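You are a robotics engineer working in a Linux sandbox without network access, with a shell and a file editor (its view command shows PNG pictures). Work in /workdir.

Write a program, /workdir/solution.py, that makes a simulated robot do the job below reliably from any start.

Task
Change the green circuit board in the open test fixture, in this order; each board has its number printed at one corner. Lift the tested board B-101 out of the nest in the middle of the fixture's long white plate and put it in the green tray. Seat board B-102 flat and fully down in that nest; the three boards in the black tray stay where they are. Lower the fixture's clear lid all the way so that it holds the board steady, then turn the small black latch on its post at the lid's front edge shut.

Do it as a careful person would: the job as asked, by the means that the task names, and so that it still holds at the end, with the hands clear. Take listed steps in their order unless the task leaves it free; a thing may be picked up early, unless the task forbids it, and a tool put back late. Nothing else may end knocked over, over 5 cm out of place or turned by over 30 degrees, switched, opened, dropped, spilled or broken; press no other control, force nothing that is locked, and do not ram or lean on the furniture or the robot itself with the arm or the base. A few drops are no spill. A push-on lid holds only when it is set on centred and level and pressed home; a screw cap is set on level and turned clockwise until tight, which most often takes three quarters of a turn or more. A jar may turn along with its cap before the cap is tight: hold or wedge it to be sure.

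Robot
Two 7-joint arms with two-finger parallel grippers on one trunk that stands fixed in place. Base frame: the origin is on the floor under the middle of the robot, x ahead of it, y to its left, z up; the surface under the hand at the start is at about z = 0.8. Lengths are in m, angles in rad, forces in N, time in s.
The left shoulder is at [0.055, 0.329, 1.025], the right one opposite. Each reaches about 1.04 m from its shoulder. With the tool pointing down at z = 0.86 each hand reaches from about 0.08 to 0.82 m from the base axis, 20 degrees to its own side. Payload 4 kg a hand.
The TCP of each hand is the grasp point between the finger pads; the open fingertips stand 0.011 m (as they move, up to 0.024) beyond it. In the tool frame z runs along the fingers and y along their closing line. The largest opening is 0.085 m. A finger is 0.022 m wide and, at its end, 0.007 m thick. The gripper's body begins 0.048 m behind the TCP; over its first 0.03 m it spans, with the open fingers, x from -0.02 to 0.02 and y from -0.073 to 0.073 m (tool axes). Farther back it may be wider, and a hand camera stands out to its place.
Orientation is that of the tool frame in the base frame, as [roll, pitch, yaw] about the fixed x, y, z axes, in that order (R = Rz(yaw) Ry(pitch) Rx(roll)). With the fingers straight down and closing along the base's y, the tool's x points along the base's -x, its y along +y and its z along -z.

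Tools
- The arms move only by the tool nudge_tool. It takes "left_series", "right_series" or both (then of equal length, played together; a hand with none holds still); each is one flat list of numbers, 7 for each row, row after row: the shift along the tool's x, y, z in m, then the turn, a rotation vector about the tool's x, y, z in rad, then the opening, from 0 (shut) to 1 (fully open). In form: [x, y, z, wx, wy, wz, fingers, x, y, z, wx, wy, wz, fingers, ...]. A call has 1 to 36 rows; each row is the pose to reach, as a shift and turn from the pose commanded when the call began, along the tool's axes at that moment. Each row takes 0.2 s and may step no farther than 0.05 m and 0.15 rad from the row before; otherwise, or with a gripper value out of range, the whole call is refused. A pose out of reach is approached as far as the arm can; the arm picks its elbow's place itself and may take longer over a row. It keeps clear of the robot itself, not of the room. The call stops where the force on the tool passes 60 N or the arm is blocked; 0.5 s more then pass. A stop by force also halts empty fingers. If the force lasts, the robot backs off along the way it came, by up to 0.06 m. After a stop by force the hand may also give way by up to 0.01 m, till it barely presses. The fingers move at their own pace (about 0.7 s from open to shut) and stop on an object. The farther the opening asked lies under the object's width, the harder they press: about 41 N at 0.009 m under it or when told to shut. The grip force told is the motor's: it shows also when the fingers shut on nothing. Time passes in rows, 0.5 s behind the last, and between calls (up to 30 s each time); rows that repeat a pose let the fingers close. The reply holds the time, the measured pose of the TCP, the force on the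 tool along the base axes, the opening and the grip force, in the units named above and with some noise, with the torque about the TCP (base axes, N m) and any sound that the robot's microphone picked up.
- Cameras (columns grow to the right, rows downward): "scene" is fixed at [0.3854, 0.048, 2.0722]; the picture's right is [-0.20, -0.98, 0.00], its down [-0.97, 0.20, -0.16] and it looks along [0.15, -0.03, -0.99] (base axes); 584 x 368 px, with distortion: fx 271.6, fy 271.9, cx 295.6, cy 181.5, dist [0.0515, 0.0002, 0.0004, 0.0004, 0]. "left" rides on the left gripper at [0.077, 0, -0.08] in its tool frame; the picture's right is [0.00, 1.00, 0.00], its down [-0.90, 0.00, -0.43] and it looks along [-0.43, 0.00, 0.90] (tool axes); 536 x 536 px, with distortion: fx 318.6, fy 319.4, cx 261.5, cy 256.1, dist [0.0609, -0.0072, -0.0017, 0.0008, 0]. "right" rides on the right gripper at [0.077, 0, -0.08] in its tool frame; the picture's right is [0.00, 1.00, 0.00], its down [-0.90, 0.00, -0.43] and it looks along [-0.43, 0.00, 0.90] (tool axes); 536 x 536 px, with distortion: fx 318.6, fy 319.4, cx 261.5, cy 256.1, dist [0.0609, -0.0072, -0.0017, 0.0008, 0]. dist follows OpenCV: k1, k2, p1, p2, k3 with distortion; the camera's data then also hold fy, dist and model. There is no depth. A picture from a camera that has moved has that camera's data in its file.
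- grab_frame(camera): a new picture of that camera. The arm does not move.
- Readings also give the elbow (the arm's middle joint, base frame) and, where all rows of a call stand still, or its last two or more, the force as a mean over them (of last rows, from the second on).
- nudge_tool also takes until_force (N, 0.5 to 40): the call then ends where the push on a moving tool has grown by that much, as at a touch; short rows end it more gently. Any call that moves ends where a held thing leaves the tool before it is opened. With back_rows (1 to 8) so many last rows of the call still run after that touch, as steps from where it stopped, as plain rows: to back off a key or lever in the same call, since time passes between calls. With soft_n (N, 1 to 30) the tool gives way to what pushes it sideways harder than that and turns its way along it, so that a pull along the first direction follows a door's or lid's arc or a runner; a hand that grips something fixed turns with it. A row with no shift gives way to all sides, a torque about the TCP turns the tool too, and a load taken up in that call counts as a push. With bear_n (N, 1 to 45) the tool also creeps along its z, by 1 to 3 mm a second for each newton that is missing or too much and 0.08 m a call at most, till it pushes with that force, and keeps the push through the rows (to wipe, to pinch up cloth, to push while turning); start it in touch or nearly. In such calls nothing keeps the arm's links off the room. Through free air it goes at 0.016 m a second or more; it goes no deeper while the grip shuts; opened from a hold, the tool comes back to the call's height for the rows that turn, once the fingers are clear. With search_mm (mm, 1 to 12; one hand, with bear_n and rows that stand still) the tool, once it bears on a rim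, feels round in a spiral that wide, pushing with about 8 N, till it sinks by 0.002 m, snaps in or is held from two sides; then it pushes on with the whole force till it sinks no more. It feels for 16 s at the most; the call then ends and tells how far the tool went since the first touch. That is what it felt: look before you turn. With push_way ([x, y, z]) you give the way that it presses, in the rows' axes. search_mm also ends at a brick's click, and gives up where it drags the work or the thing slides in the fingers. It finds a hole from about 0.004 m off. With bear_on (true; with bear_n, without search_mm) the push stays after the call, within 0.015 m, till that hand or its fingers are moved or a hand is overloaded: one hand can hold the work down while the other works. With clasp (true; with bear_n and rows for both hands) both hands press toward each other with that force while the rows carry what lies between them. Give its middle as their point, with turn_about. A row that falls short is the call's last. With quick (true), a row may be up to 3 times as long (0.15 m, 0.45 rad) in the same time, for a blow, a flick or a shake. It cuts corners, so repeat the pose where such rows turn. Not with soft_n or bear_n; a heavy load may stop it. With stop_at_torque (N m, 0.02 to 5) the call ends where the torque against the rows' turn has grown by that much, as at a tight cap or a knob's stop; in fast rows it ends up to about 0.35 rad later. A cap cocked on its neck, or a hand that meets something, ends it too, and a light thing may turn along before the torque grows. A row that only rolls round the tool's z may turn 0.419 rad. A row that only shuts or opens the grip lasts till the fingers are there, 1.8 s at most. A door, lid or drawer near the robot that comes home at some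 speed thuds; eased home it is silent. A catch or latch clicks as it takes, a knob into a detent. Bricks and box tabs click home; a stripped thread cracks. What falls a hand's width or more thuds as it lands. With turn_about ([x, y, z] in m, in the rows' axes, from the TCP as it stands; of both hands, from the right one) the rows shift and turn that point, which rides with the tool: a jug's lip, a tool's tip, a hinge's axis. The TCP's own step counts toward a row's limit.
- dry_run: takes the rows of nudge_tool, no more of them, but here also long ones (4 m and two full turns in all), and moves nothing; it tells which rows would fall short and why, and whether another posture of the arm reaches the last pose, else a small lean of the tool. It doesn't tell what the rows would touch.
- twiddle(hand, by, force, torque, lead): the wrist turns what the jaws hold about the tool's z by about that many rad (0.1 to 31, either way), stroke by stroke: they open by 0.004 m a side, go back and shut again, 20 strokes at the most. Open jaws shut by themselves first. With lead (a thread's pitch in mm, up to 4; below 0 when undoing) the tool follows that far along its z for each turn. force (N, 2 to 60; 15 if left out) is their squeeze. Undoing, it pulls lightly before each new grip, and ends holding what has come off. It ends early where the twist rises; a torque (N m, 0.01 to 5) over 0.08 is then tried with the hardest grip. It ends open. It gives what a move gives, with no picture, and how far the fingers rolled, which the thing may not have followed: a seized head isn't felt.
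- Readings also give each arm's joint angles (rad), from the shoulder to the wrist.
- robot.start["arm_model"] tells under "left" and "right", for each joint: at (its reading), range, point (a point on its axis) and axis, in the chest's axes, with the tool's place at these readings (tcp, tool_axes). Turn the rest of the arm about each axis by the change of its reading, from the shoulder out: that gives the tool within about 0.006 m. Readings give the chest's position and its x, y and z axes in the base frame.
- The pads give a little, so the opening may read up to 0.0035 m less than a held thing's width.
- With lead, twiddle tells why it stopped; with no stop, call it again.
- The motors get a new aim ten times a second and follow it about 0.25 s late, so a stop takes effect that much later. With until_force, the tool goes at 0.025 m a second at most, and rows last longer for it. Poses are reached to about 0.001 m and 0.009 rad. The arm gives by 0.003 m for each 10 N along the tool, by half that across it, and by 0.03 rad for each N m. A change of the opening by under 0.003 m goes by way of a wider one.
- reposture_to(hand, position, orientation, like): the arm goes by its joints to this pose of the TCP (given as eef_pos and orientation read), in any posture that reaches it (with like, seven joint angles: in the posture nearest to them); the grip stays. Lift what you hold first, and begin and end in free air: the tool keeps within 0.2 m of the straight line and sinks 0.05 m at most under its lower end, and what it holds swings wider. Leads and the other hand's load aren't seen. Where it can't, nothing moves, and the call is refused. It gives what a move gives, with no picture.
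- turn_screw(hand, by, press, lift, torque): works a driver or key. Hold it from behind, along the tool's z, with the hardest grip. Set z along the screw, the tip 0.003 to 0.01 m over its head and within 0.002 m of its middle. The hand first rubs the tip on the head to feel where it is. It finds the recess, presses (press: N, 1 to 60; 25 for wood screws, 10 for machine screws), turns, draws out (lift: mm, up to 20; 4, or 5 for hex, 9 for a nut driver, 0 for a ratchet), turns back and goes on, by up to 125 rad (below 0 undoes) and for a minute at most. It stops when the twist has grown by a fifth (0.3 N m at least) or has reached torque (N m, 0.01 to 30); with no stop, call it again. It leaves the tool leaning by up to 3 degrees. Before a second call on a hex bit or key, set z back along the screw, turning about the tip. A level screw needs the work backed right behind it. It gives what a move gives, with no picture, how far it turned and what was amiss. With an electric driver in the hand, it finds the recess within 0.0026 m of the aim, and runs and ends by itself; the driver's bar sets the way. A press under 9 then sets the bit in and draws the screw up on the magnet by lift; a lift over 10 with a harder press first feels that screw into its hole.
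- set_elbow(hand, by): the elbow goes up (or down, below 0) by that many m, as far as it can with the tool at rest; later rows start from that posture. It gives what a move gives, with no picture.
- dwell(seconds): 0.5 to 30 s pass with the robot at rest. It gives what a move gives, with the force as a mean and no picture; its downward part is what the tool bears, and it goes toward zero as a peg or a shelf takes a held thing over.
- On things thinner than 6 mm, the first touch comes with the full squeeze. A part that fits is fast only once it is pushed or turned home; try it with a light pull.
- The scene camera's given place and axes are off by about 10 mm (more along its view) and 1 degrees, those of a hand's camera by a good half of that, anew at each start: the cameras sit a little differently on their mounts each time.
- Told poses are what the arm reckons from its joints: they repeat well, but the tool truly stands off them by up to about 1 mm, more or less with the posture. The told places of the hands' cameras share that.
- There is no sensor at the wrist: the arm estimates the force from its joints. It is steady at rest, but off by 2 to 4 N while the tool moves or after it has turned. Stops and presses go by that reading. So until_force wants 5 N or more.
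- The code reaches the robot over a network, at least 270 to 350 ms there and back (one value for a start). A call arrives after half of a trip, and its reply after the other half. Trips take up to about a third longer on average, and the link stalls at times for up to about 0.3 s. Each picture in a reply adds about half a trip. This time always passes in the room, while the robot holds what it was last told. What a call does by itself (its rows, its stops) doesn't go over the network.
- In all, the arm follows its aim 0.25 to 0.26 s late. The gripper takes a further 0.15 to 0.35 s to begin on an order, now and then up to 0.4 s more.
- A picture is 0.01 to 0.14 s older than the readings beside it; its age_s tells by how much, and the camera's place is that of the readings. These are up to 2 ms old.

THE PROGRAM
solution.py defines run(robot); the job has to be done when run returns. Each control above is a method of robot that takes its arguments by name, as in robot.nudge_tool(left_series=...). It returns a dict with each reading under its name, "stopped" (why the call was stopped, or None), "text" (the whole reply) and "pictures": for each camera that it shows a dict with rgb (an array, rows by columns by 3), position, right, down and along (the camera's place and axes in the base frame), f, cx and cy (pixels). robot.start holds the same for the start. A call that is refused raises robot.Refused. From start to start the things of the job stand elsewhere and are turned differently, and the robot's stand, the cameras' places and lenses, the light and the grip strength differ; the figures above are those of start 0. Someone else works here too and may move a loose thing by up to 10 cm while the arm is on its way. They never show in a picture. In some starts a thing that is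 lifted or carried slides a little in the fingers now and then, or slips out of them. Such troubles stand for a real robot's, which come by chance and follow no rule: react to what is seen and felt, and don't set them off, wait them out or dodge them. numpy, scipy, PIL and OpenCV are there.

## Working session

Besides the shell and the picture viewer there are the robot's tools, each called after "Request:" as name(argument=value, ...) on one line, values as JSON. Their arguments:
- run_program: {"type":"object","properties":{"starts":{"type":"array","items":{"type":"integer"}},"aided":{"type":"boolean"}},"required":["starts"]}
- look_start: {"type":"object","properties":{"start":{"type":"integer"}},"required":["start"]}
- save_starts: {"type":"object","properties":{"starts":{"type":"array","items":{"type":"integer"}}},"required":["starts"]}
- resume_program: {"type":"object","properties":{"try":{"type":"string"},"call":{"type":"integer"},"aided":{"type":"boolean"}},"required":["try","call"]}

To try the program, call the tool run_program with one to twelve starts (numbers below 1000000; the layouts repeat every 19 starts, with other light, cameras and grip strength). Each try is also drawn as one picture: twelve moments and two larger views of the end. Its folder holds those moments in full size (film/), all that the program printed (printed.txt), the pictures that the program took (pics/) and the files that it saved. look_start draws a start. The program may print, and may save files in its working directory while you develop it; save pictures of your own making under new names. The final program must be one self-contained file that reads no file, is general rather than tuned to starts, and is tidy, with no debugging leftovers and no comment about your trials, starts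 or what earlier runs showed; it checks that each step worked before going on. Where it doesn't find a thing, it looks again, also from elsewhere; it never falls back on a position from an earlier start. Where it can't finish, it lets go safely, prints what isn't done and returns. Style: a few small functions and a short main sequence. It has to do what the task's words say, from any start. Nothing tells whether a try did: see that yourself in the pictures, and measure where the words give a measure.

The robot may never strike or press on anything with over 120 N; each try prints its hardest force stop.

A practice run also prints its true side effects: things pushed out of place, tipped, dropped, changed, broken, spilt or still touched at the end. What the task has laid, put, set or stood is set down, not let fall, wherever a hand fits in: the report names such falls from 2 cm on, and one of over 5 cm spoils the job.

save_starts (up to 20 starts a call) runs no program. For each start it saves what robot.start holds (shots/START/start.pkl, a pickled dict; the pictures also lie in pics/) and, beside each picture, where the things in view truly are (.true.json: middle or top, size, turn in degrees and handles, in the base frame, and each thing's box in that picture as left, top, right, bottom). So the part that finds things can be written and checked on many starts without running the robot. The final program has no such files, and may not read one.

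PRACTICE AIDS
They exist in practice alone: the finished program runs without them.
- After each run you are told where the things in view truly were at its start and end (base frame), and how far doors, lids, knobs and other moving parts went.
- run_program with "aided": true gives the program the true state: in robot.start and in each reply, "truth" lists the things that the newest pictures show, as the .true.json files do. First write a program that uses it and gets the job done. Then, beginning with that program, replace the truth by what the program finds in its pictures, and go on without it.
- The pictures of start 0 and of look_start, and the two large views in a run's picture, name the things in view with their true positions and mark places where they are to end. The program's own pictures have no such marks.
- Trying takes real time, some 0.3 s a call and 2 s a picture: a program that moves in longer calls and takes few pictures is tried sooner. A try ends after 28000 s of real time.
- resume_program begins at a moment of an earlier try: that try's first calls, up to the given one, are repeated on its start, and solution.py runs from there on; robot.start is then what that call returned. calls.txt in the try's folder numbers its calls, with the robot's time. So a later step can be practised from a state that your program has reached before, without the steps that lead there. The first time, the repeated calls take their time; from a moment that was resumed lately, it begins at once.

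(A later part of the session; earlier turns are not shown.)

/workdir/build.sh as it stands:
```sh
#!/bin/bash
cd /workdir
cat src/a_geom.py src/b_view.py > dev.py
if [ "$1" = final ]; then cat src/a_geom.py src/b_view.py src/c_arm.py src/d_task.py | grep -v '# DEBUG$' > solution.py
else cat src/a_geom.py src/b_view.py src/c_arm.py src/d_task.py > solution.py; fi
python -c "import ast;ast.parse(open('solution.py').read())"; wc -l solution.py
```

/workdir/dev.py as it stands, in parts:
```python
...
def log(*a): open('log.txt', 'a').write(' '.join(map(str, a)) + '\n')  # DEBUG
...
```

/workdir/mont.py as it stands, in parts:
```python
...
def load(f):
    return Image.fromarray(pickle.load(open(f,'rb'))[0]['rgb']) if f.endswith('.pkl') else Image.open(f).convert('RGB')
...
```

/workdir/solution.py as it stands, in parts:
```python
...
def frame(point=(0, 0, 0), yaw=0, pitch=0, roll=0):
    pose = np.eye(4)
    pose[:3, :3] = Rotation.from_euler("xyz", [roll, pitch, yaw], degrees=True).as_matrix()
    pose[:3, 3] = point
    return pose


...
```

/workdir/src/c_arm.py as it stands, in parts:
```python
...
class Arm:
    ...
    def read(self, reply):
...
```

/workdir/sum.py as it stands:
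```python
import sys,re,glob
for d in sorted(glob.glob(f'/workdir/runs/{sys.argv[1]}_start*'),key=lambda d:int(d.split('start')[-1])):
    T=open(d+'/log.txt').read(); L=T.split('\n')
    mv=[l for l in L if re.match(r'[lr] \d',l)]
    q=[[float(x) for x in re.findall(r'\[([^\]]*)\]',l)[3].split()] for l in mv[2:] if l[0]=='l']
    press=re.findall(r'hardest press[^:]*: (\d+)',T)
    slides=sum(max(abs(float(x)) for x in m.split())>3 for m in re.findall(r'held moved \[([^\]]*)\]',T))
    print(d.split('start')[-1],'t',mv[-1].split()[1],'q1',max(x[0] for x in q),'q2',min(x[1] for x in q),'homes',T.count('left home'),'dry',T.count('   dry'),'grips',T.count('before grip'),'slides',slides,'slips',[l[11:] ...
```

```bash
cd /workdir && sed -n '/STEP put/,/STEP seat/p' runs/025_start27/log.txt | cut -c1-170; grep " \[ 3\.[01] " runs/025_start27/log.txt | cut -c1-170
```

```text
STEP put B-101 in the green tray
l 94.0 4 [0.1477 0.0524 1.1   ] miss [  0.3  -0.9 -93.6] yaw -9 F [-4.6, -0.7, 1.5] 0.0852 [ 3.1  0.9  2.1  2.2 -0.4  1.  -0.7]
left home [0.5605 0.1204 1.1204] [ 0.562  0.269  0.072  1.393  0.201  1.101 -0.552]
l 105.0 11 [0.369  0.1771 0.9839] miss [ 0.2  0.2 -1.5] yaw 0 F [-1.7, -3.0, 3.2] 0.0852 [ 0.4  0.2  0.   1.8 -0.1  1.2 -0.4]
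   rectangle [0.094 0.072] 0.5 None
   at [0.2185 0.2012 0.8037] -133.1 0.2 [0.94]
l 111.9 24 [ 0.44   -0.02    0.8892] miss [ 1.   0.  -1.3] yaw -95 F [-3.6, -0.6, 1.5] 0.0852 [-0.1  0.8 -1.   1.8  0.5  0.7  0.6]
l 116.3 18 [0.2077 0.2112 0.8892] miss [ 0.1 -0.1 -1.9] yaw -133 F [-4.5, -0.8, 1.2] 0.0852 [-0.9  0.8 -1.6  2.4  0.5  0.9  1.3]
   at [0.2168 0.2019 0.8006] -133.3 0.2 [0.98]
   digit [0.3613 0.7464 0.5985]
   off nest [-497.826   130.4854 -100.8718 -429.3778  -27.9413 -100.6579 -550.7261  -80.3694 -100.4695 -619.1743   78.0573 -100.6835]
l 119.0 6 [0.2088 0.2114 1.1   ] miss [-1.  -1.  -2.2] yaw -133 F [-5.0, 2.1, 0.5] 0.0624 [-1.2  0.7 -2.2  1.9  0.2  1.5  1.2]
left home [0.5599 0.1203 1.1203] [ 0.538  0.269  0.035  1.395  0.216  1.103 -0.567]
l 131.8 24 [ 0.44   -0.02    0.8676] miss [ 0.8  0.9 -0.9] yaw -76 F [-3.8, -0.7, 1.2] 0.0624 [-0.   0.7 -0.9  1.9  0.7  0.5  0.1]
l 136.8 21 [0.2243 0.1953 0.8652] miss [ 0.1  1.3 -1.2] yaw -133 F [-1.8, -1.7, 2.7] 0.0624 [-0.8  0.9 -1.5  2.4  0.7  0.9  1.1]
   before grip [0.2168 0.2021 0.8009] -133.3 0.2 0.93
l 138.9 3 [0.2244 0.1954 0.8505] miss [ 0.8  0.6 -0.7] yaw -133 F [-2.1, -0.2, 2.6] 0.0624 [-0.8  0.9 -1.5  2.4  0.7  0.8  1.1]
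l 140.3 3 [0.2244 0.1954 0.8505] miss [ 0.8  0.7 -0.7] yaw -133 F [-2.4, 0.3, 2.7] 0.0624 [-0.8  0.9 -1.5  2.4  0.7  0.8  1.1]
l 141.7 3 [0.2244 0.1954 0.8505] miss [ 0.2 -0.2 -0.7] yaw -133 F [-2.1, -0.4, 2.0] 0.0624 [-0.8  1.  -1.5  2.4  0.7  0.8  1.1]
l 143.4 4 [0.2243 0.1954 0.8305] miss [-0.  -0.2 -0.2] yaw -133 F [-1.0, -1.2, -0.2] 0.0624 [-0.7  1.  -1.4  2.4  0.8  0.8  1.1]
l 145.6 1 [0.2243 0.1954 0.8305] miss [ 0.2 -0.   0.1] yaw -133 F [-1.3, -1.4, -0.6] 0.046 [-0.7  1.  -1.4  2.4  0.8  0.8  1.1]
l 147.6 6 [0.2145 0.1954 0.8606] miss [-0.3 -0.2 -0.2] yaw -133 F [-1.2, 0.0, -2.9] 0.046 [-0.8  0.9 -1.5  2.4  0.7  0.8  1.1]
   at [0.207  0.202  0.8306] -133.3 0.2 [0.88]
   held moved [ 0.3129  0.0055 -0.4445] 0.0 0.1
l 154.2 24 [ 0.44   -0.02    0.8766] miss [0.8 1.8 0.9] yaw -57 F [-1.2, -2.0, -2.6] 0.046 [ 0.2  0.6 -0.6  2.   0.6  0.3 -0.2]
l 159.8 24 [0.6123 0.1617 0.9498] miss [ 0.4  2.6 -0.6] yaw 0 F [-0.9, -2.9, -0.4] 0.046 [ 0.3  0.5 -0.1  1.7  0.4  0.6 -0.7]
l 161.8 6 [0.7404 0.1868 0.9564] miss [0.6 3.2 0.6] yaw 0 F [-0.6, -1.4, 0.8] 0.046 [ 0.1  0.7 -0.2  1.2  0.3  0.8 -0.5]
   at [0.7405 0.1799 0.9267] 0.4 0.5 [0.88]
   held moved [-0.1015 -0.0185 -0.1954] 0.0 0.2
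l 163.8 3 [0.7405 0.1867 0.9417] miss [-0.5  3.4  0.1] yaw 0 F [-0.7, -1.5, -0.6] 0.046 [ 0.1  0.7 -0.2  1.2  0.3  0.8 -0.5]
l 165.2 3 [0.7405 0.1867 0.9417] miss [ 0.   0.3 -0.2] yaw 0 F [-0.1, -1.0, 0.6] 0.046 [ 0.2  0.7 -0.2  1.2  0.4  0.8 -0.5]
   at [0.7401 0.1774 0.9114] -0.1 0.3 [0.88]
   held moved [-0.0046 -0.0049 -0.0121] 0.0 0.0
l 167.2 3 [0.7405 0.1867 0.9417] miss [ 0.   0.3 -0.1] yaw 0 F [-0.5, -1.0, 0.3] 0.046 [ 0.2  0.7 -0.2  1.2  0.4  0.8 -0.5]
l 169.4 7 [0.7405 0.1867 0.9287] miss [ 0.2 -0.3  2.4] yaw 0 F [0.3, -0.1, 5.0] 0.046 [ 0.2  0.7 -0.2  1.3  0.4  0.8 -0.5]
   at [0.7405 0.1767 0.9014] -0.1 0.2 [0.88]
   held moved [-0.01   -0.0094 -0.0322] 0.0 0.1
l 171.8 1 [0.7405 0.1867 0.9287] miss [ 0.1 -0.3  2.3] yaw 0 F [0.4, 0.0, 1.2] 0.062 [ 0.2  0.7 -0.2  1.3  0.4  0.8 -0.5]
l 173.3 3 [0.7406 0.1864 0.971 ] miss [ 0.1 -0.2 -0.2] yaw 0 F [-0.7, 0.0, -0.6] 0.0616 [ 0.2  0.7 -0.2  1.2  0.3  0.9 -0.5]
l 176.5 7 [0.707  0.1769 1.0969] miss [-0.6 -0.5  0.1] yaw 0 F [1.1, -1.3, -1.4] 0.0852 [ 0.2  0.6 -0.2  1.   0.3  1.2 -0.4]
   rectangle [0.094 0.072] 0.5 None
   at [0.7402 0.1769 0.9009] -0.1 0.4 [0.98]
l 179.8 6 [0.7403 0.1622 0.9866] miss [ 0.3 -0.3 -1.1] yaw 0 F [2.5, -1.7, 0.0] 0.0852 [ 0.2  0.7 -0.2  1.1  0.3  0.9 -0.5]
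   at [0.7403 0.1771 0.9015] -0.1 0.2 [0.97]
   digit [0.441  0.7915 0.619 ]
   off nest [-0.9189  0.539   0.2436 -0.7151  0.5388  0.3123 -0.7157  0.3829  0.0586 -0.9195  0.3831 -0.0101]
STEP seat B-102 in the nest
l 92.0 6 [0.1484 0.0523 0.9489] miss [ 0.2 -0.4  0.5] yaw -9 F [-3.0, -0.6, 1.5] 0.0852 [ 3.1  0.8  1.8  2.3 -0.2  0.7 -1. ]
l 94.0 4 [0.1477 0.0524 1.1   ] miss [  0.3  -0.9 -93.6] yaw -9 F [-4.6, -0.7, 1.5] 0.0852 [ 3.1  0.9  2.1  2.2 -0.4  1.  -0.7]
```

View /workdir/runs/025_start27/film.png

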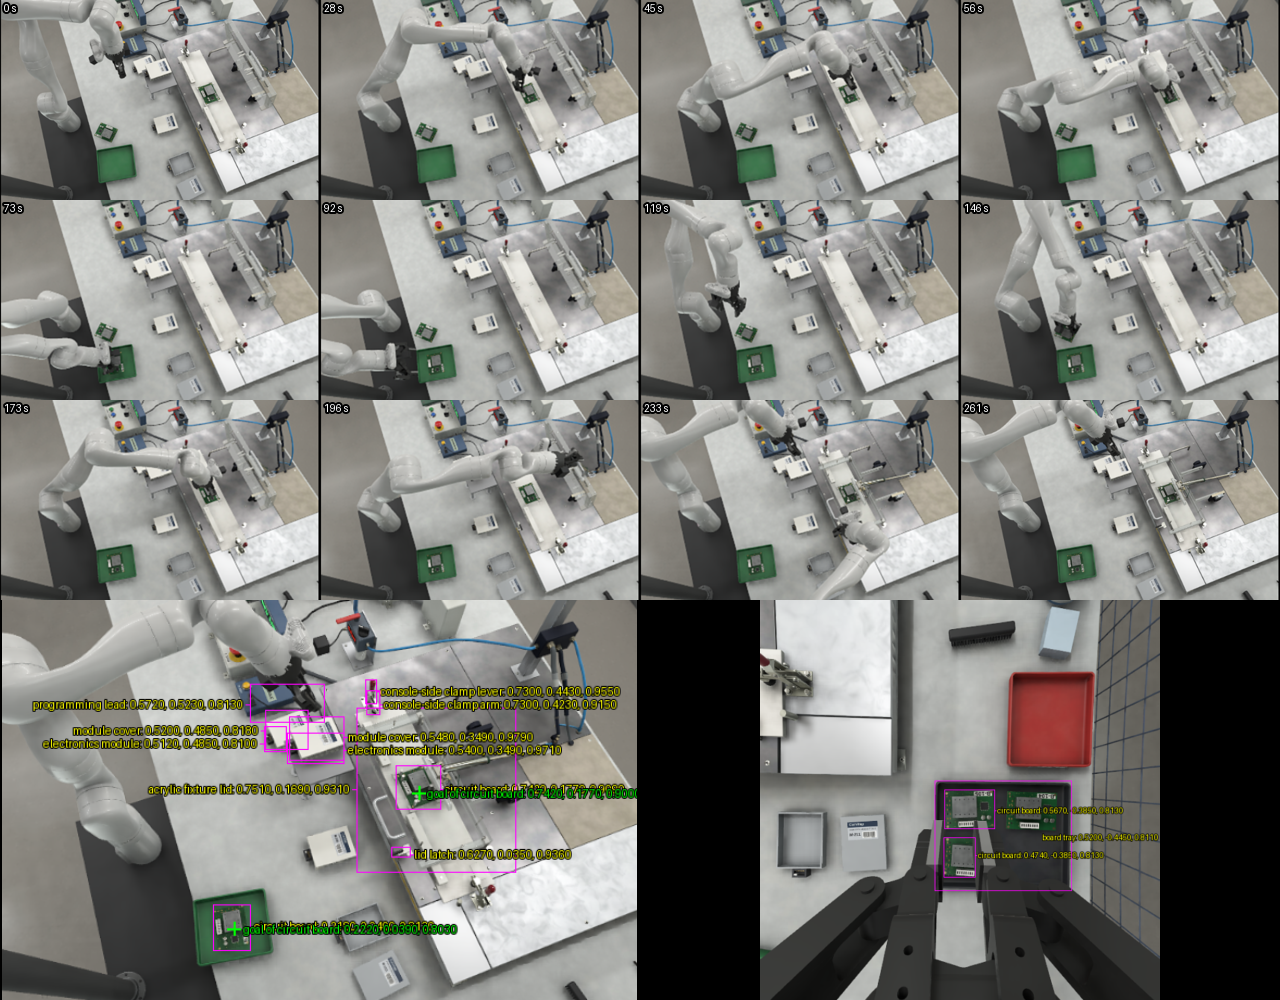

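```bash
cd /workdir && grep -h "tray" runs/015_start2/log.txt | head -3; python - <<'E'
import json,glob,re
for f in sorted(glob.glob('/workdir/runs/0[012][0-9]_start*/log.txt')):
    n=int(f.split('start')[-1].split('/')[0]); T=open(f).read()
    if 'STEP put' not in T or '025_' in f: continue
    tr=json.load(open(glob.glob(f'/workdir/shots/{n%19}/pics/*scene.true.json')[0]))
    tr=tr['things'] if isinstance(tr,dict) else tr
    ty=[t for t in tr if t['name']=='green tray'][0]; ty=ty.get('centre',ty.get('top'))
    A,B=T.split('STEP put')
    r=[[float(x) for x in m.replace(',',' ').split()] for m in re.findall(r'tray .*?\[(.*?)\]',A)]
    print(f[14:26],[round(1000*((p[0]-ty[0])**2+(p[1]-ty[1])**2)**.5) for p in r], end='; ')
E
```

```text
   tray 0.92 (array([ 0.322 , -0.3327,  0.805 ]), 6)
   tray 0.47 (array([ 0.324 , -0.3267,  0.805 ]), 9)
   tray 0.76 (array([ 0.32  , -0.3268,  0.805 ]), 6)
009_start14/ [25, 1, 3, 2]; 009_start17/ [16, 3, 1, 1]; 009_start3/l [14, 2, 1, 1]; 009_start6/l [7, 1, 1]; 009_start8/l [22, 2, 3, 1]; 010_start1/l [10, 1, 1, 2]; 010_start14/ [25, 1, 2, 1]; 010_start9/l [33, 2, 1, 2]; 015_start10/ [21, 1, 2, 3]; 015_start11/ [15, 1, 2, 1]; 015_start12/ [15, 1, 2, 2]; 015_start13/ [26, 2, 1, 0]; 015_start14/ [25, 1, 3, 1]; 015_start2/l [7, 2, 2]; 015_start4/l [6, 2, 2]; 015_start5/l [29, 3, 1, 2]; 015_start7/l [5, 2, 2]; 
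```

```bash
cd /workdir && cat > src/d_fake.py <<'E'


_lt, _pu, _state = locate_tray, pick_up, {}
def locate_tray(arm, nest):
    t = _lt(arm, nest)
    if "tray" not in _state:
        a = _state["tray"] = (1e6 * arm.mount[0, 3]) % 4.0 - 2.0
        t = frame((0.1 * np.cos(a), 0.1 * np.sin(a), 0)) @ t @ frame(yaw=20)
        print("fake tray", round(np.degrees(a)))
    return t
def pick_up(arm, nest, board):
    if "b" not in _state and board[2, 3] < 0.81:
        a = _state["b"] = (1e6 * arm.mount[1, 3]) % 4.0 - 2.0
        board = frame((0.08 * np.cos(a), 0.08 * np.sin(a), 0)) @ board @ frame(yaw=20)
        print("fake board", round(np.degrees(a)))
    return _pu(arm, nest, board)
def lower_lid(arm, nest): pass
def shut_latch(*a): pass
E
./build.sh; cat src/d_fake.py >> solution.py
```

```text
923 solution.py
```

Request:
run_program(starts=[1,9,16,17], aided=true)

```text
start 1: the program ran to its end; ended at 199 s after 129 calls; force stops 0; side effects: none; picture: runs/026_start1/film.png
truly, at the start (base frame, m): circuit board middle [0.742, 0.127, 0.909], turned 90.0 degrees; green tray top [0.299, -0.193, 0.803], turned 73.0 degrees; circuit board middle [0.329, 0.108, 0.809], turned -17.0 degrees; board nest top [0.742, 0.127, 0.9], turned 90.0 degrees; acrylic fixture lid middle [0.889, 0.119, 1.099], turned to 72.0 degrees (shut 0.0, open 72.0); lid latch middle [0.627, -0.016, 0.936], turned to 90.0 degrees (shut 0.0, open 90.0); module cover middle [0.548, 0.299, 0.979], turned 90.0 degrees; electronics module middle [0.54, 0.299, 0.971], turned 90.0 degrees; circuit board middle [0.474, -0.435, 0.813], turned 87.0 degrees; module cover middle [0.52, 0.435, 0.818], turned 93.0 degrees; grey case cover middle [0.5, -0.235, 0.806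], turned 94.0 degrees; programming plug middle [0.45, 0.545, 0.847], turned 90.0 degrees; pass tray middle [0.299, -0.193, 0.811], turned 73.0 degrees; electronics module middle [0.512, 0.435, 0.81], turned 93.0 degrees; circuit board middle [0.567, -0.435, 0.813], turned 93.0 degrees; board tray middle [0.52, -0.495, 0.811], turned 90.0 degrees
truly, at the end (base frame, m): circuit board middle [0.301, -0.193, 0.813], turned 72.0 degrees; green tray top [0.299, -0.193, 0.803], turned 73.0 degrees; circuit board middle [0.742, 0.127, 0.909], turned 90.0 degrees; board nest top [0.742, 0.127, 0.9], turned 90.0 degrees; acrylic fixture lid middle [0.889, 0.119, 1.099], turned to 72.0 degrees (shut 0.0, open 72.0); lid latch middle [0.627, -0.016, 0.936], turned to 90.0 degrees (shut 0.0, open 90.0); white nest plate middle [0.742, 0.113, 0.9], turned 90.0 degrees; sprung pressure fingers middle [0.872, 0.117, 1.104], slid to -0.0 (shut 0.0, open 0.003); module cover middle [0.548, 0.299, 0.979], turned 90.0 degrees; tray-side clamp arm middle [0.76, -0.144, 0.915], turned to 0.0 degrees (shut 0.0, open 90.0); console-side clamp arm middle [0.73, 0.373, 0.915], turned to 0.0 degrees (shut 0.0, open 90.0); electronics module middle [0.54, 0.299, 0.971], turned 90.0 degrees; tray-side clamp lever middle [0.76, -0.165, 0.955], turned to -0.0 degrees (shut 0.0, open 58.0); console-side clamp lever middle [0.73, 0.393, 0.955], turned to -0.0 degrees (shut 0.0, open 58.0); module cover middle [0.505, 0.085, 0.818], turned 86.0 degrees; electronics module middle [0.497, 0.086, 0.81], turned 86.0 degrees
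truly, parts that move: acrylic fixture lid turns from 0 (shut) to 72 (open) degrees: 72 at the start, 72 to 72 on the way, 72 at the end; lid latch turns from 0 (shut) to 90 (open) degrees: 90 at the start, 90 to 90 on the way, 90 at the end; tray-side clamp lever turns from 0 (shut) to 58 (open) degrees: -0 at the start, -0 to -0 on the way, -0 at the end; tray-side clamp arm turns from 0 (shut) to 90 (open) degrees: 0 at the start, 0 to 0 on the way, 0 at the end; sprung pressure fingers slides from 0 (shut) to 3 (open) mm: -0 at the start, -0 to -0 on the way, -0 at the end; console-side clamp lever turns from 0 (shut) to 58 (open) degrees: -0 at the start, -0 to -0 on the way, -0 at the end; console-side clamp arm turns from 0 (shut) to 90 (open) degrees: 0 at the start, 0 to 0 on the way, 0 at the end
fake tray -15
fake board 65
Done.

start 9: the program ran to its end; ended at 228 s after 124 calls; force stops 0; side effects: none; picture: runs/026_start9/film.png
truly, at the start (base frame, m): circuit board middle [0.742, 0.177, 0.909], turned 90.0 degrees; green tray top [0.29, -0.318, 0.803], turned -118.0 degrees; circuit board middle [0.26, 0.152, 0.809], turned -138.0 degrees; board nest top [0.742, 0.177, 0.9], turned 90.0 degrees; acrylic fixture lid middle [0.889, 0.169, 1.099], turned to 72.0 degrees (shut 0.0, open 72.0); lid latch middle [0.627, 0.034, 0.936], turned to 90.0 degrees (shut 0.0, open 90.0); module cover middle [0.548, 0.349, 0.979], turned 90.0 degrees; electronics module middle [0.54, 0.349, 0.971], turned 90.0 degrees; pass tray middle [0.29, -0.318, 0.811], turned -118.0 degrees; circuit board middle [0.474, -0.385, 0.813], turned 87.0 degrees; board tray middle [0.52, -0.445, 0.811], turned 90.0 degrees; module cover middle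 [0.52, 0.485, 0.818], turned 93.0 degrees; circuit board middle [0.567, -0.385, 0.813], turned 93.0 degrees; grey case cover middle [0.5, -0.185, 0.806], turned 94.0 degrees; electronics module middle [0.512, 0.485, 0.81], turned 93.0 degrees; module cover middle [0.505, 0.135, 0.818], turned 86.0 degrees
truly, at the end (base frame, m): circuit board middle [0.289, -0.319, 0.813], turned -27.0 degrees; green tray top [0.29, -0.318, 0.803], turned -118.0 degrees; circuit board middle [0.743, 0.177, 0.909], turned 90.0 degrees; board nest top [0.742, 0.177, 0.9], turned 90.0 degrees; acrylic fixture lid middle [0.889, 0.169, 1.099], turned to 72.0 degrees (shut 0.0, open 72.0); lid latch middle [0.627, 0.034, 0.936], turned to 90.0 degrees (shut 0.0, open 90.0); white nest plate middle [0.742, 0.163, 0.9], turned 90.0 degrees; sprung pressure fingers middle [0.872, 0.167, 1.104], slid to -0.0 (shut 0.0, open 0.003); tray-side clamp arm middle [0.76, -0.094, 0.915], turned to 0.0 degrees (shut 0.0, open 90.0); console-side clamp arm middle [0.73, 0.423, 0.915], turned to 0.0 degrees (shut 0.0, open 90.0); module cover middle [0.548, 0.349, 0.979], turned 90.0 degrees; electronics module middle [0.54, 0.349, 0.971], turned 90.0 degrees; tray-side clamp lever middle [0.76, -0.115, 0.955], turned to -0.0 degrees (shut 0.0, open 58.0); console-side clamp lever middle [0.73, 0.443, 0.955], turned to -0.0 degrees (shut 0.0, open 58.0); module cover middle [0.505, 0.135, 0.818], turned 86.0 degrees; electronics module middle [0.497, 0.136, 0.81], turned 86.0 degrees
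truly, parts that move: acrylic fixture lid turns from 0 (shut) to 72 (open) degrees: 72 at the start, 72 to 72 on the way, 72 at the end; lid latch turns from 0 (shut) to 90 (open) degrees: 90 at the start, 90 to 90 on the way, 90 at the end; tray-side clamp lever turns from 0 (shut) to 58 (open) degrees: -0 at the start, -0 to -0 on the way, -0 at the end; sprung pressure fingers slides from 0 (shut) to 3 (open) mm: -0 at the start, -0 to -0 on the way, -0 at the end; tray-side clamp arm turns from 0 (shut) to 90 (open) degrees: 0 at the start, 0 to 0 on the way, 0 at the end; console-side clamp arm turns from 0 (shut) to 90 (open) degrees: 0 at the start, 0 to 0 on the way, 0 at the end; console-side clamp lever turns from 0 (shut) to 58 (open) degrees: -0 at the start, -0 to -0 on the way, -0 at the end
fake tray -82
fake board 3
Done.

start 16: the program ran to its end; ended at 217 s after 142 calls; force stops 0; side effects: none; picture: runs/026_start16/film.png
truly, at the start (base frame, m): circuit board middle [0.742, 0.127, 0.909], turned 90.0 degrees; green tray top [0.284, -0.087, 0.803], turned -128.0 degrees; circuit board middle [0.363, 0.098, 0.809], turned 165.0 degrees; board nest top [0.742, 0.127, 0.9], turned 90.0 degrees; acrylic fixture lid middle [0.889, 0.119, 1.099], turned to 72.0 degrees (shut 0.0, open 72.0); lid latch middle [0.627, -0.016, 0.936], turned to 90.0 degrees (shut 0.0, open 90.0); module cover middle [0.548, 0.299, 0.979], turned 90.0 degrees; electronics module middle [0.54, 0.299, 0.971], turned 90.0 degrees; circuit board middle [0.474, -0.435, 0.813], turned 87.0 degrees; module cover middle [0.52, 0.435, 0.818], turned 93.0 degrees; grey case cover middle [0.5, -0.235, 0.806], turned 94.0 degrees; programming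 plug middle [0.45, 0.545, 0.847], turned 90.0 degrees; electronics module middle [0.512, 0.435, 0.81], turned 93.0 degrees; circuit board middle [0.567, -0.435, 0.813], turned 93.0 degrees; board tray middle [0.52, -0.495, 0.811], turned 90.0 degrees; programming lead middle [0.572, 0.473, 0.813]
truly, at the end (base frame, m): circuit board middle [0.285, -0.089, 0.813], turned 54.0 degrees; green tray top [0.284, -0.087, 0.803], turned -127.0 degrees; circuit board middle [0.743, 0.127, 0.909], turned 90.0 degrees; board nest top [0.742, 0.127, 0.9], turned 90.0 degrees; acrylic fixture lid middle [0.889, 0.119, 1.099], turned to 72.0 degrees (shut 0.0, open 72.0); lid latch middle [0.627, -0.016, 0.936], turned to 90.0 degrees (shut 0.0, open 90.0); white nest plate middle [0.742, 0.113, 0.9], turned 90.0 degrees; sprung pressure fingers middle [0.872, 0.117, 1.104], slid to -0.0 (shut 0.0, open 0.003); air cylinder barrel middle [0.977, 0.123, 1.022], turned to -34.5 degrees (shut 0.0, open -40.0); tray-side clamp arm middle [0.76, -0.144, 0.915], turned to 0.0 degrees (shut 0.0, open 90.0); console-side clamp arm middle [0.73, 0.373, 0.915], turned to 0.0 degrees (shut 0.0, open 90.0); module cover middle [0.548, 0.299, 0.979], turned 90.0 degrees; electronics module middle [0.54, 0.299, 0.971], turned 90.0 degrees; tray-side clamp lever middle [0.76, -0.165, 0.955], turned to -0.0 degrees (shut 0.0, open 58.0); console-side clamp lever middle [0.73, 0.393, 0.955], turned to -0.0 degrees (shut 0.0, open 58.0); module cover middle [0.505, 0.085, 0.818], turned 86.0 degrees
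truly, parts that move: acrylic fixture lid turns from 0 (shut) to 72 (open) degrees: 72 at the start, 72 to 72 on the way, 72 at the end; lid latch turns from 0 (shut) to 90 (open) degrees: 90 at the start, 90 to 90 on the way, 90 at the end; tray-side clamp lever turns from 0 (shut) to 58 (open) degrees: -0 at the start, -0 to -0 on the way, -0 at the end; tray-side clamp arm turns from 0 (shut) to 90 (open) degrees: 0 at the start, 0 to 0 on the way, 0 at the end; sprung pressure fingers slides from 0 (shut) to 3 (open) mm: -0 at the start, -0 to -0 on the way, -0 at the end; console-side clamp lever turns from 0 (shut) to 58 (open) degrees: -0 at the start, -0 to -0 on the way, -0 at the end; console-side clamp arm turns from 0 (shut) to 90 (open) degrees: 0 at the start, 0 to 0 on the way, 0 at the end; air cylinder barrel turns from 0 (shut) to -40 (open) degrees: -34.5 at the start, -34.5 to -34.5 on the way, -34.5 at the end
fake tray 43
fake board 20
Done.

start 17: the program ran to its end; ended at 216 s after 125 calls; force stops 0; side effects: none; picture: runs/026_start17/film.png
truly, at the start (base frame, m): circuit board middle [0.742, 0.127, 0.909], turned 90.0 degrees; green tray top [0.257, -0.277, 0.803], turned -91.0 degrees; circuit board middle [0.356, 0.166, 0.809], turned -88.0 degrees; board nest top [0.742, 0.127, 0.9], turned 90.0 degrees; acrylic fixture lid middle [0.889, 0.119, 1.099], turned to 72.0 degrees (shut 0.0, open 72.0); lid latch middle [0.627, -0.016, 0.936], turned to 90.0 degrees (shut 0.0, open 90.0); module cover middle [0.548, 0.299, 0.979], turned 90.0 degrees; electronics module middle [0.54, 0.299, 0.971], turned 90.0 degrees; circuit board middle [0.474, -0.435, 0.813], turned 87.0 degrees; pass tray middle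 [0.257, -0.277, 0.811], turned -91.0 degrees; module cover middle [0.52, 0.435, 0.818], turned 93.0 degrees; grey case cover middle [0.5, -0.235, 0.806], turned 94.0 degrees; programming plug middle [0.45, 0.545, 0.847], turned 90.0 degrees; electronics module middle [0.512, 0.435, 0.81], turned 93.0 degrees; circuit board middle [0.567, -0.435, 0.813], turned 93.0 degrees; board tray middle [0.52, -0.495, 0.811], turned 90.0 degrees
truly, at the end (base frame, m): circuit board middle [0.262, -0.279, 0.813], turned 0.0 degrees; green tray top [0.257, -0.277, 0.803], turned -91.0 degrees; circuit board middle [0.743, 0.127, 0.909], turned 90.0 degrees; board nest top [0.742, 0.127, 0.9], turned 90.0 degrees; acrylic fixture lid middle [0.889, 0.119, 1.099], turned to 72.0 degrees (shut 0.0, open 72.0); lid latch middle [0.627, -0.016, 0.936], turned to 90.0 degrees (shut 0.0, open 90.0); white nest plate middle [0.742, 0.113, 0.9], turned 90.0 degrees; sprung pressure fingers middle [0.872, 0.117, 1.104], slid to -0.0 (shut 0.0, open 0.003); air cylinder barrel middle [0.977, 0.123, 1.022], turned to -34.5 degrees (shut 0.0, open -40.0); tray-side clamp arm middle [0.76, -0.144, 0.915], turned to 0.0 degrees (shut 0.0, open 90.0); console-side clamp arm middle [0.73, 0.373, 0.915], turned to 0.0 degrees (shut 0.0, open 90.0); module cover middle [0.548, 0.299, 0.979], turned 90.0 degrees; electronics module middle [0.54, 0.299, 0.971], turned 90.0 degrees; tray-side clamp lever middle [0.76, -0.165, 0.955], turned to -0.0 degrees (shut 0.0, open 58.0); console-side clamp lever middle [0.73, 0.393, 0.955], turned to -0.0 degrees (shut 0.0, open 58.0); module cover middle [0.505, 0.085, 0.818], turned 86.0 degrees
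truly, parts that move: acrylic fixture lid turns from 0 (shut) to 72 (open) degrees: 72 at the start, 72 to 72 on the way, 72 at the end; lid latch turns from 0 (shut) to 90 (open) degrees: 90 at the start, 90 to 90 on the way, 90 at the end; tray-side clamp lever turns from 0 (shut) to 58 (open) degrees: -0 at the start, -0 to -0 on the way, -0 at the end; tray-side clamp arm turns from 0 (shut) to 90 (open) degrees: 0 at the start, 0 to 0 on the way, 0 at the end; sprung pressure fingers slides from 0 (shut) to 3 (open) mm: -0 at the start, -0 to -0 on the way, -0 at the end; console-side clamp lever turns from 0 (shut) to 58 (open) degrees: -0 at the start, -0 to -0 on the way, -0 at the end; console-side clamp arm turns from 0 (shut) to 90 (open) degrees: 0 at the start, 0 to 0 on the way, 0 at the end; air cylinder barrel turns from 0 (shut) to -40 (open) degrees: -34.5 at the start, -34.5 to -34.5 on the way, -34.5 at the end
fake tray 15
fake board 19
Done.
```

```bash
cd /workdir && python sum.py 026; ./build.sh final; awk 'length>108{print FILENAME": "FNR": "length": "$0}' solution.py; python -m pyflakes solution.py 2>&1 | head; grep -n "DEBUG\|log(" solution.py; python - <<'E'
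import ast,re
s=open('solution.py').read(); t=ast.parse(s)
names=[n.name for n in ast.walk(t) if isinstance(n,(ast.FunctionDef,ast.ClassDef))]+[x.id for n in t.body if isinstance(n,ast.Assign) for tt in n.targets for x in ast.walk(tt) if isinstance(x,ast.Name)]
print([n for n in names if len(re.findall(r'\b'+n+r'\b',s))<2])
print(sorted(((n.end_lineno-n.lineno+1,n.name) for n in ast.walk(t) if isinstance(n,ast.FunctionDef)),reverse=True)[:12], len([n for n in ast.walk(t) if isinstance(n,ast.FunctionDef)]))
E
```

```text
1 t 198.5 q1 1.7 q2 0.3 homes 1 dry 0 grips 4 slides 0 slips ['[0.6348 0.1094 0.9312]'] unseen 0 press [] []  fake tray -15
fake board 65
Done.
9 t 226.9 q1 1.6 q2 0.2 homes 1 dry 6 grips 3 slides 0 slips [] unseen 0 press [] []  fake tray -82
fake board 3
Done.
16 t 215.9 q1 2.1 q2 0.2 homes 1 dry 0 grips 5 slides 1 slips ['[0.6304 0.1062 0.9326]', '[0.6035 0.1002 0.9198]'] unseen 0 press [] []  fake tray 43
fake board 20
Done.
17 t 214.9 q1 1.6 q2 0.3 homes 1 dry 4 grips 3 slides 0 slips [] unseen 0 press [] []  fake tray 15
fake board 19
Done.
902 solution.py
solution.py: 136: 109:            3: [(-2.1, 1.3), (-1, 0), (1, 0), (2, 1.6), (0, 3.3), (1.8, 5), (0.9, 6.3), (-1, 6.3), (-2, 5.1)]}
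solution.py: 333: 110:     """The pose of the green tray's floor, or None. What the fingers and the board hide counts for nothing."""
solution.py: 345: 115:     red, green, blue = np.moveaxis(cv2.GaussianBlur(view.rgb, (0, 0), 2) / np.median(view.rgb, axis=(0, 1)), -1, 0)
solution.py: 375: 109:         patch = view.plan(view.grey, nest @ LATCH @ frame(yaw=angle) @ frame((-0.0075, 0, 0.01)), 48, 0.0005)
solution.py: 377: 116:         scores[angle] = max(min(strips[i - 10], strips[i + 10]) - strips[i - 4:i + 5].mean() for i in range(17, 31))
solution.py: 418: 111:             turn = min(short, short * (1 - 2 * np.pi / (norm(short) + 1e-9)), key=lambda way: norm(way - turn))
solution.py: 488: 110:         swing = np.diff([np.degrees(np.arctan2(*self.to_wrist(pose)[1::-1])) for pose in (self.aim, goal)])[0]
solution.py: 489: 111:         return sorted((turn, turn - np.copysign(360, turn)), key=lambda way: abs(self.joints[6] + swing - way))
solution.py: 529: 114:             if min(headroom(nest, raised(goal, -below), HAND), headroom(nest, goal, load - (0, 0, 0, 0.015))) > 0]
solution.py: 556: 111:     for aside, yaw, lean in ((0.06, 0, 25), (0, -45, 28), (0, 0, 50), (0, 25, 32), (-0.06, 0, 25), (0, 0, 25)):
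solution.py: 609: 120:     spots = sorted((np.r_[nest[:2, 3] + offset, BENCH_Z + 0.05] for offset in area), key=lambda spot: norm(spot - near))
solution.py: 718: 118:     if board[2, 3] > BENCH_Z + 0.008 or tilt_of(board) > 4 or not hover(arm, nest, board[:3, 3], 0.26, yaw_of(board)):
solution.py: 726: 113:     """Seat the held board, or lay it down for a new grip if this one doesn't reach; returns where it was put."""
solution.py: 752: 109:     """Press on an upturned board, turn it toward yaw and slide it through the points of the nest's frame."""
solution.py: 766: 109:     """Grip an upturned board by its long edges, roll it round, stand it on the bench and let it tip back."""
solution.py: 768: 118:     if travel(arm, nest, [raised(hold, 0.045)], below=0.045) is None or not arm.move(hold, step=0.005, until_force=8):
solution.py: 781: 109:     """Take an upturned board one step on: out from behind the module, into the free strip, right side up."""
python3.13: No module named pyflakes
376:        strips = ndimage.uniform_filter1d(np.log(patch + 5).mean(axis=0), 3)
['run']
[(22, 'find_board'), (21, 'pick_up'), (21, 'lower_lid'), (21, 'calibrate'), (19, 'shut_latch'), (19, 'run'), (18, 'edges'), (17, 'travel'), (16, 'route'), (16, 'put_in_tray'), (15, 'transfer'), (15, 'find_rectangle')] 80
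```

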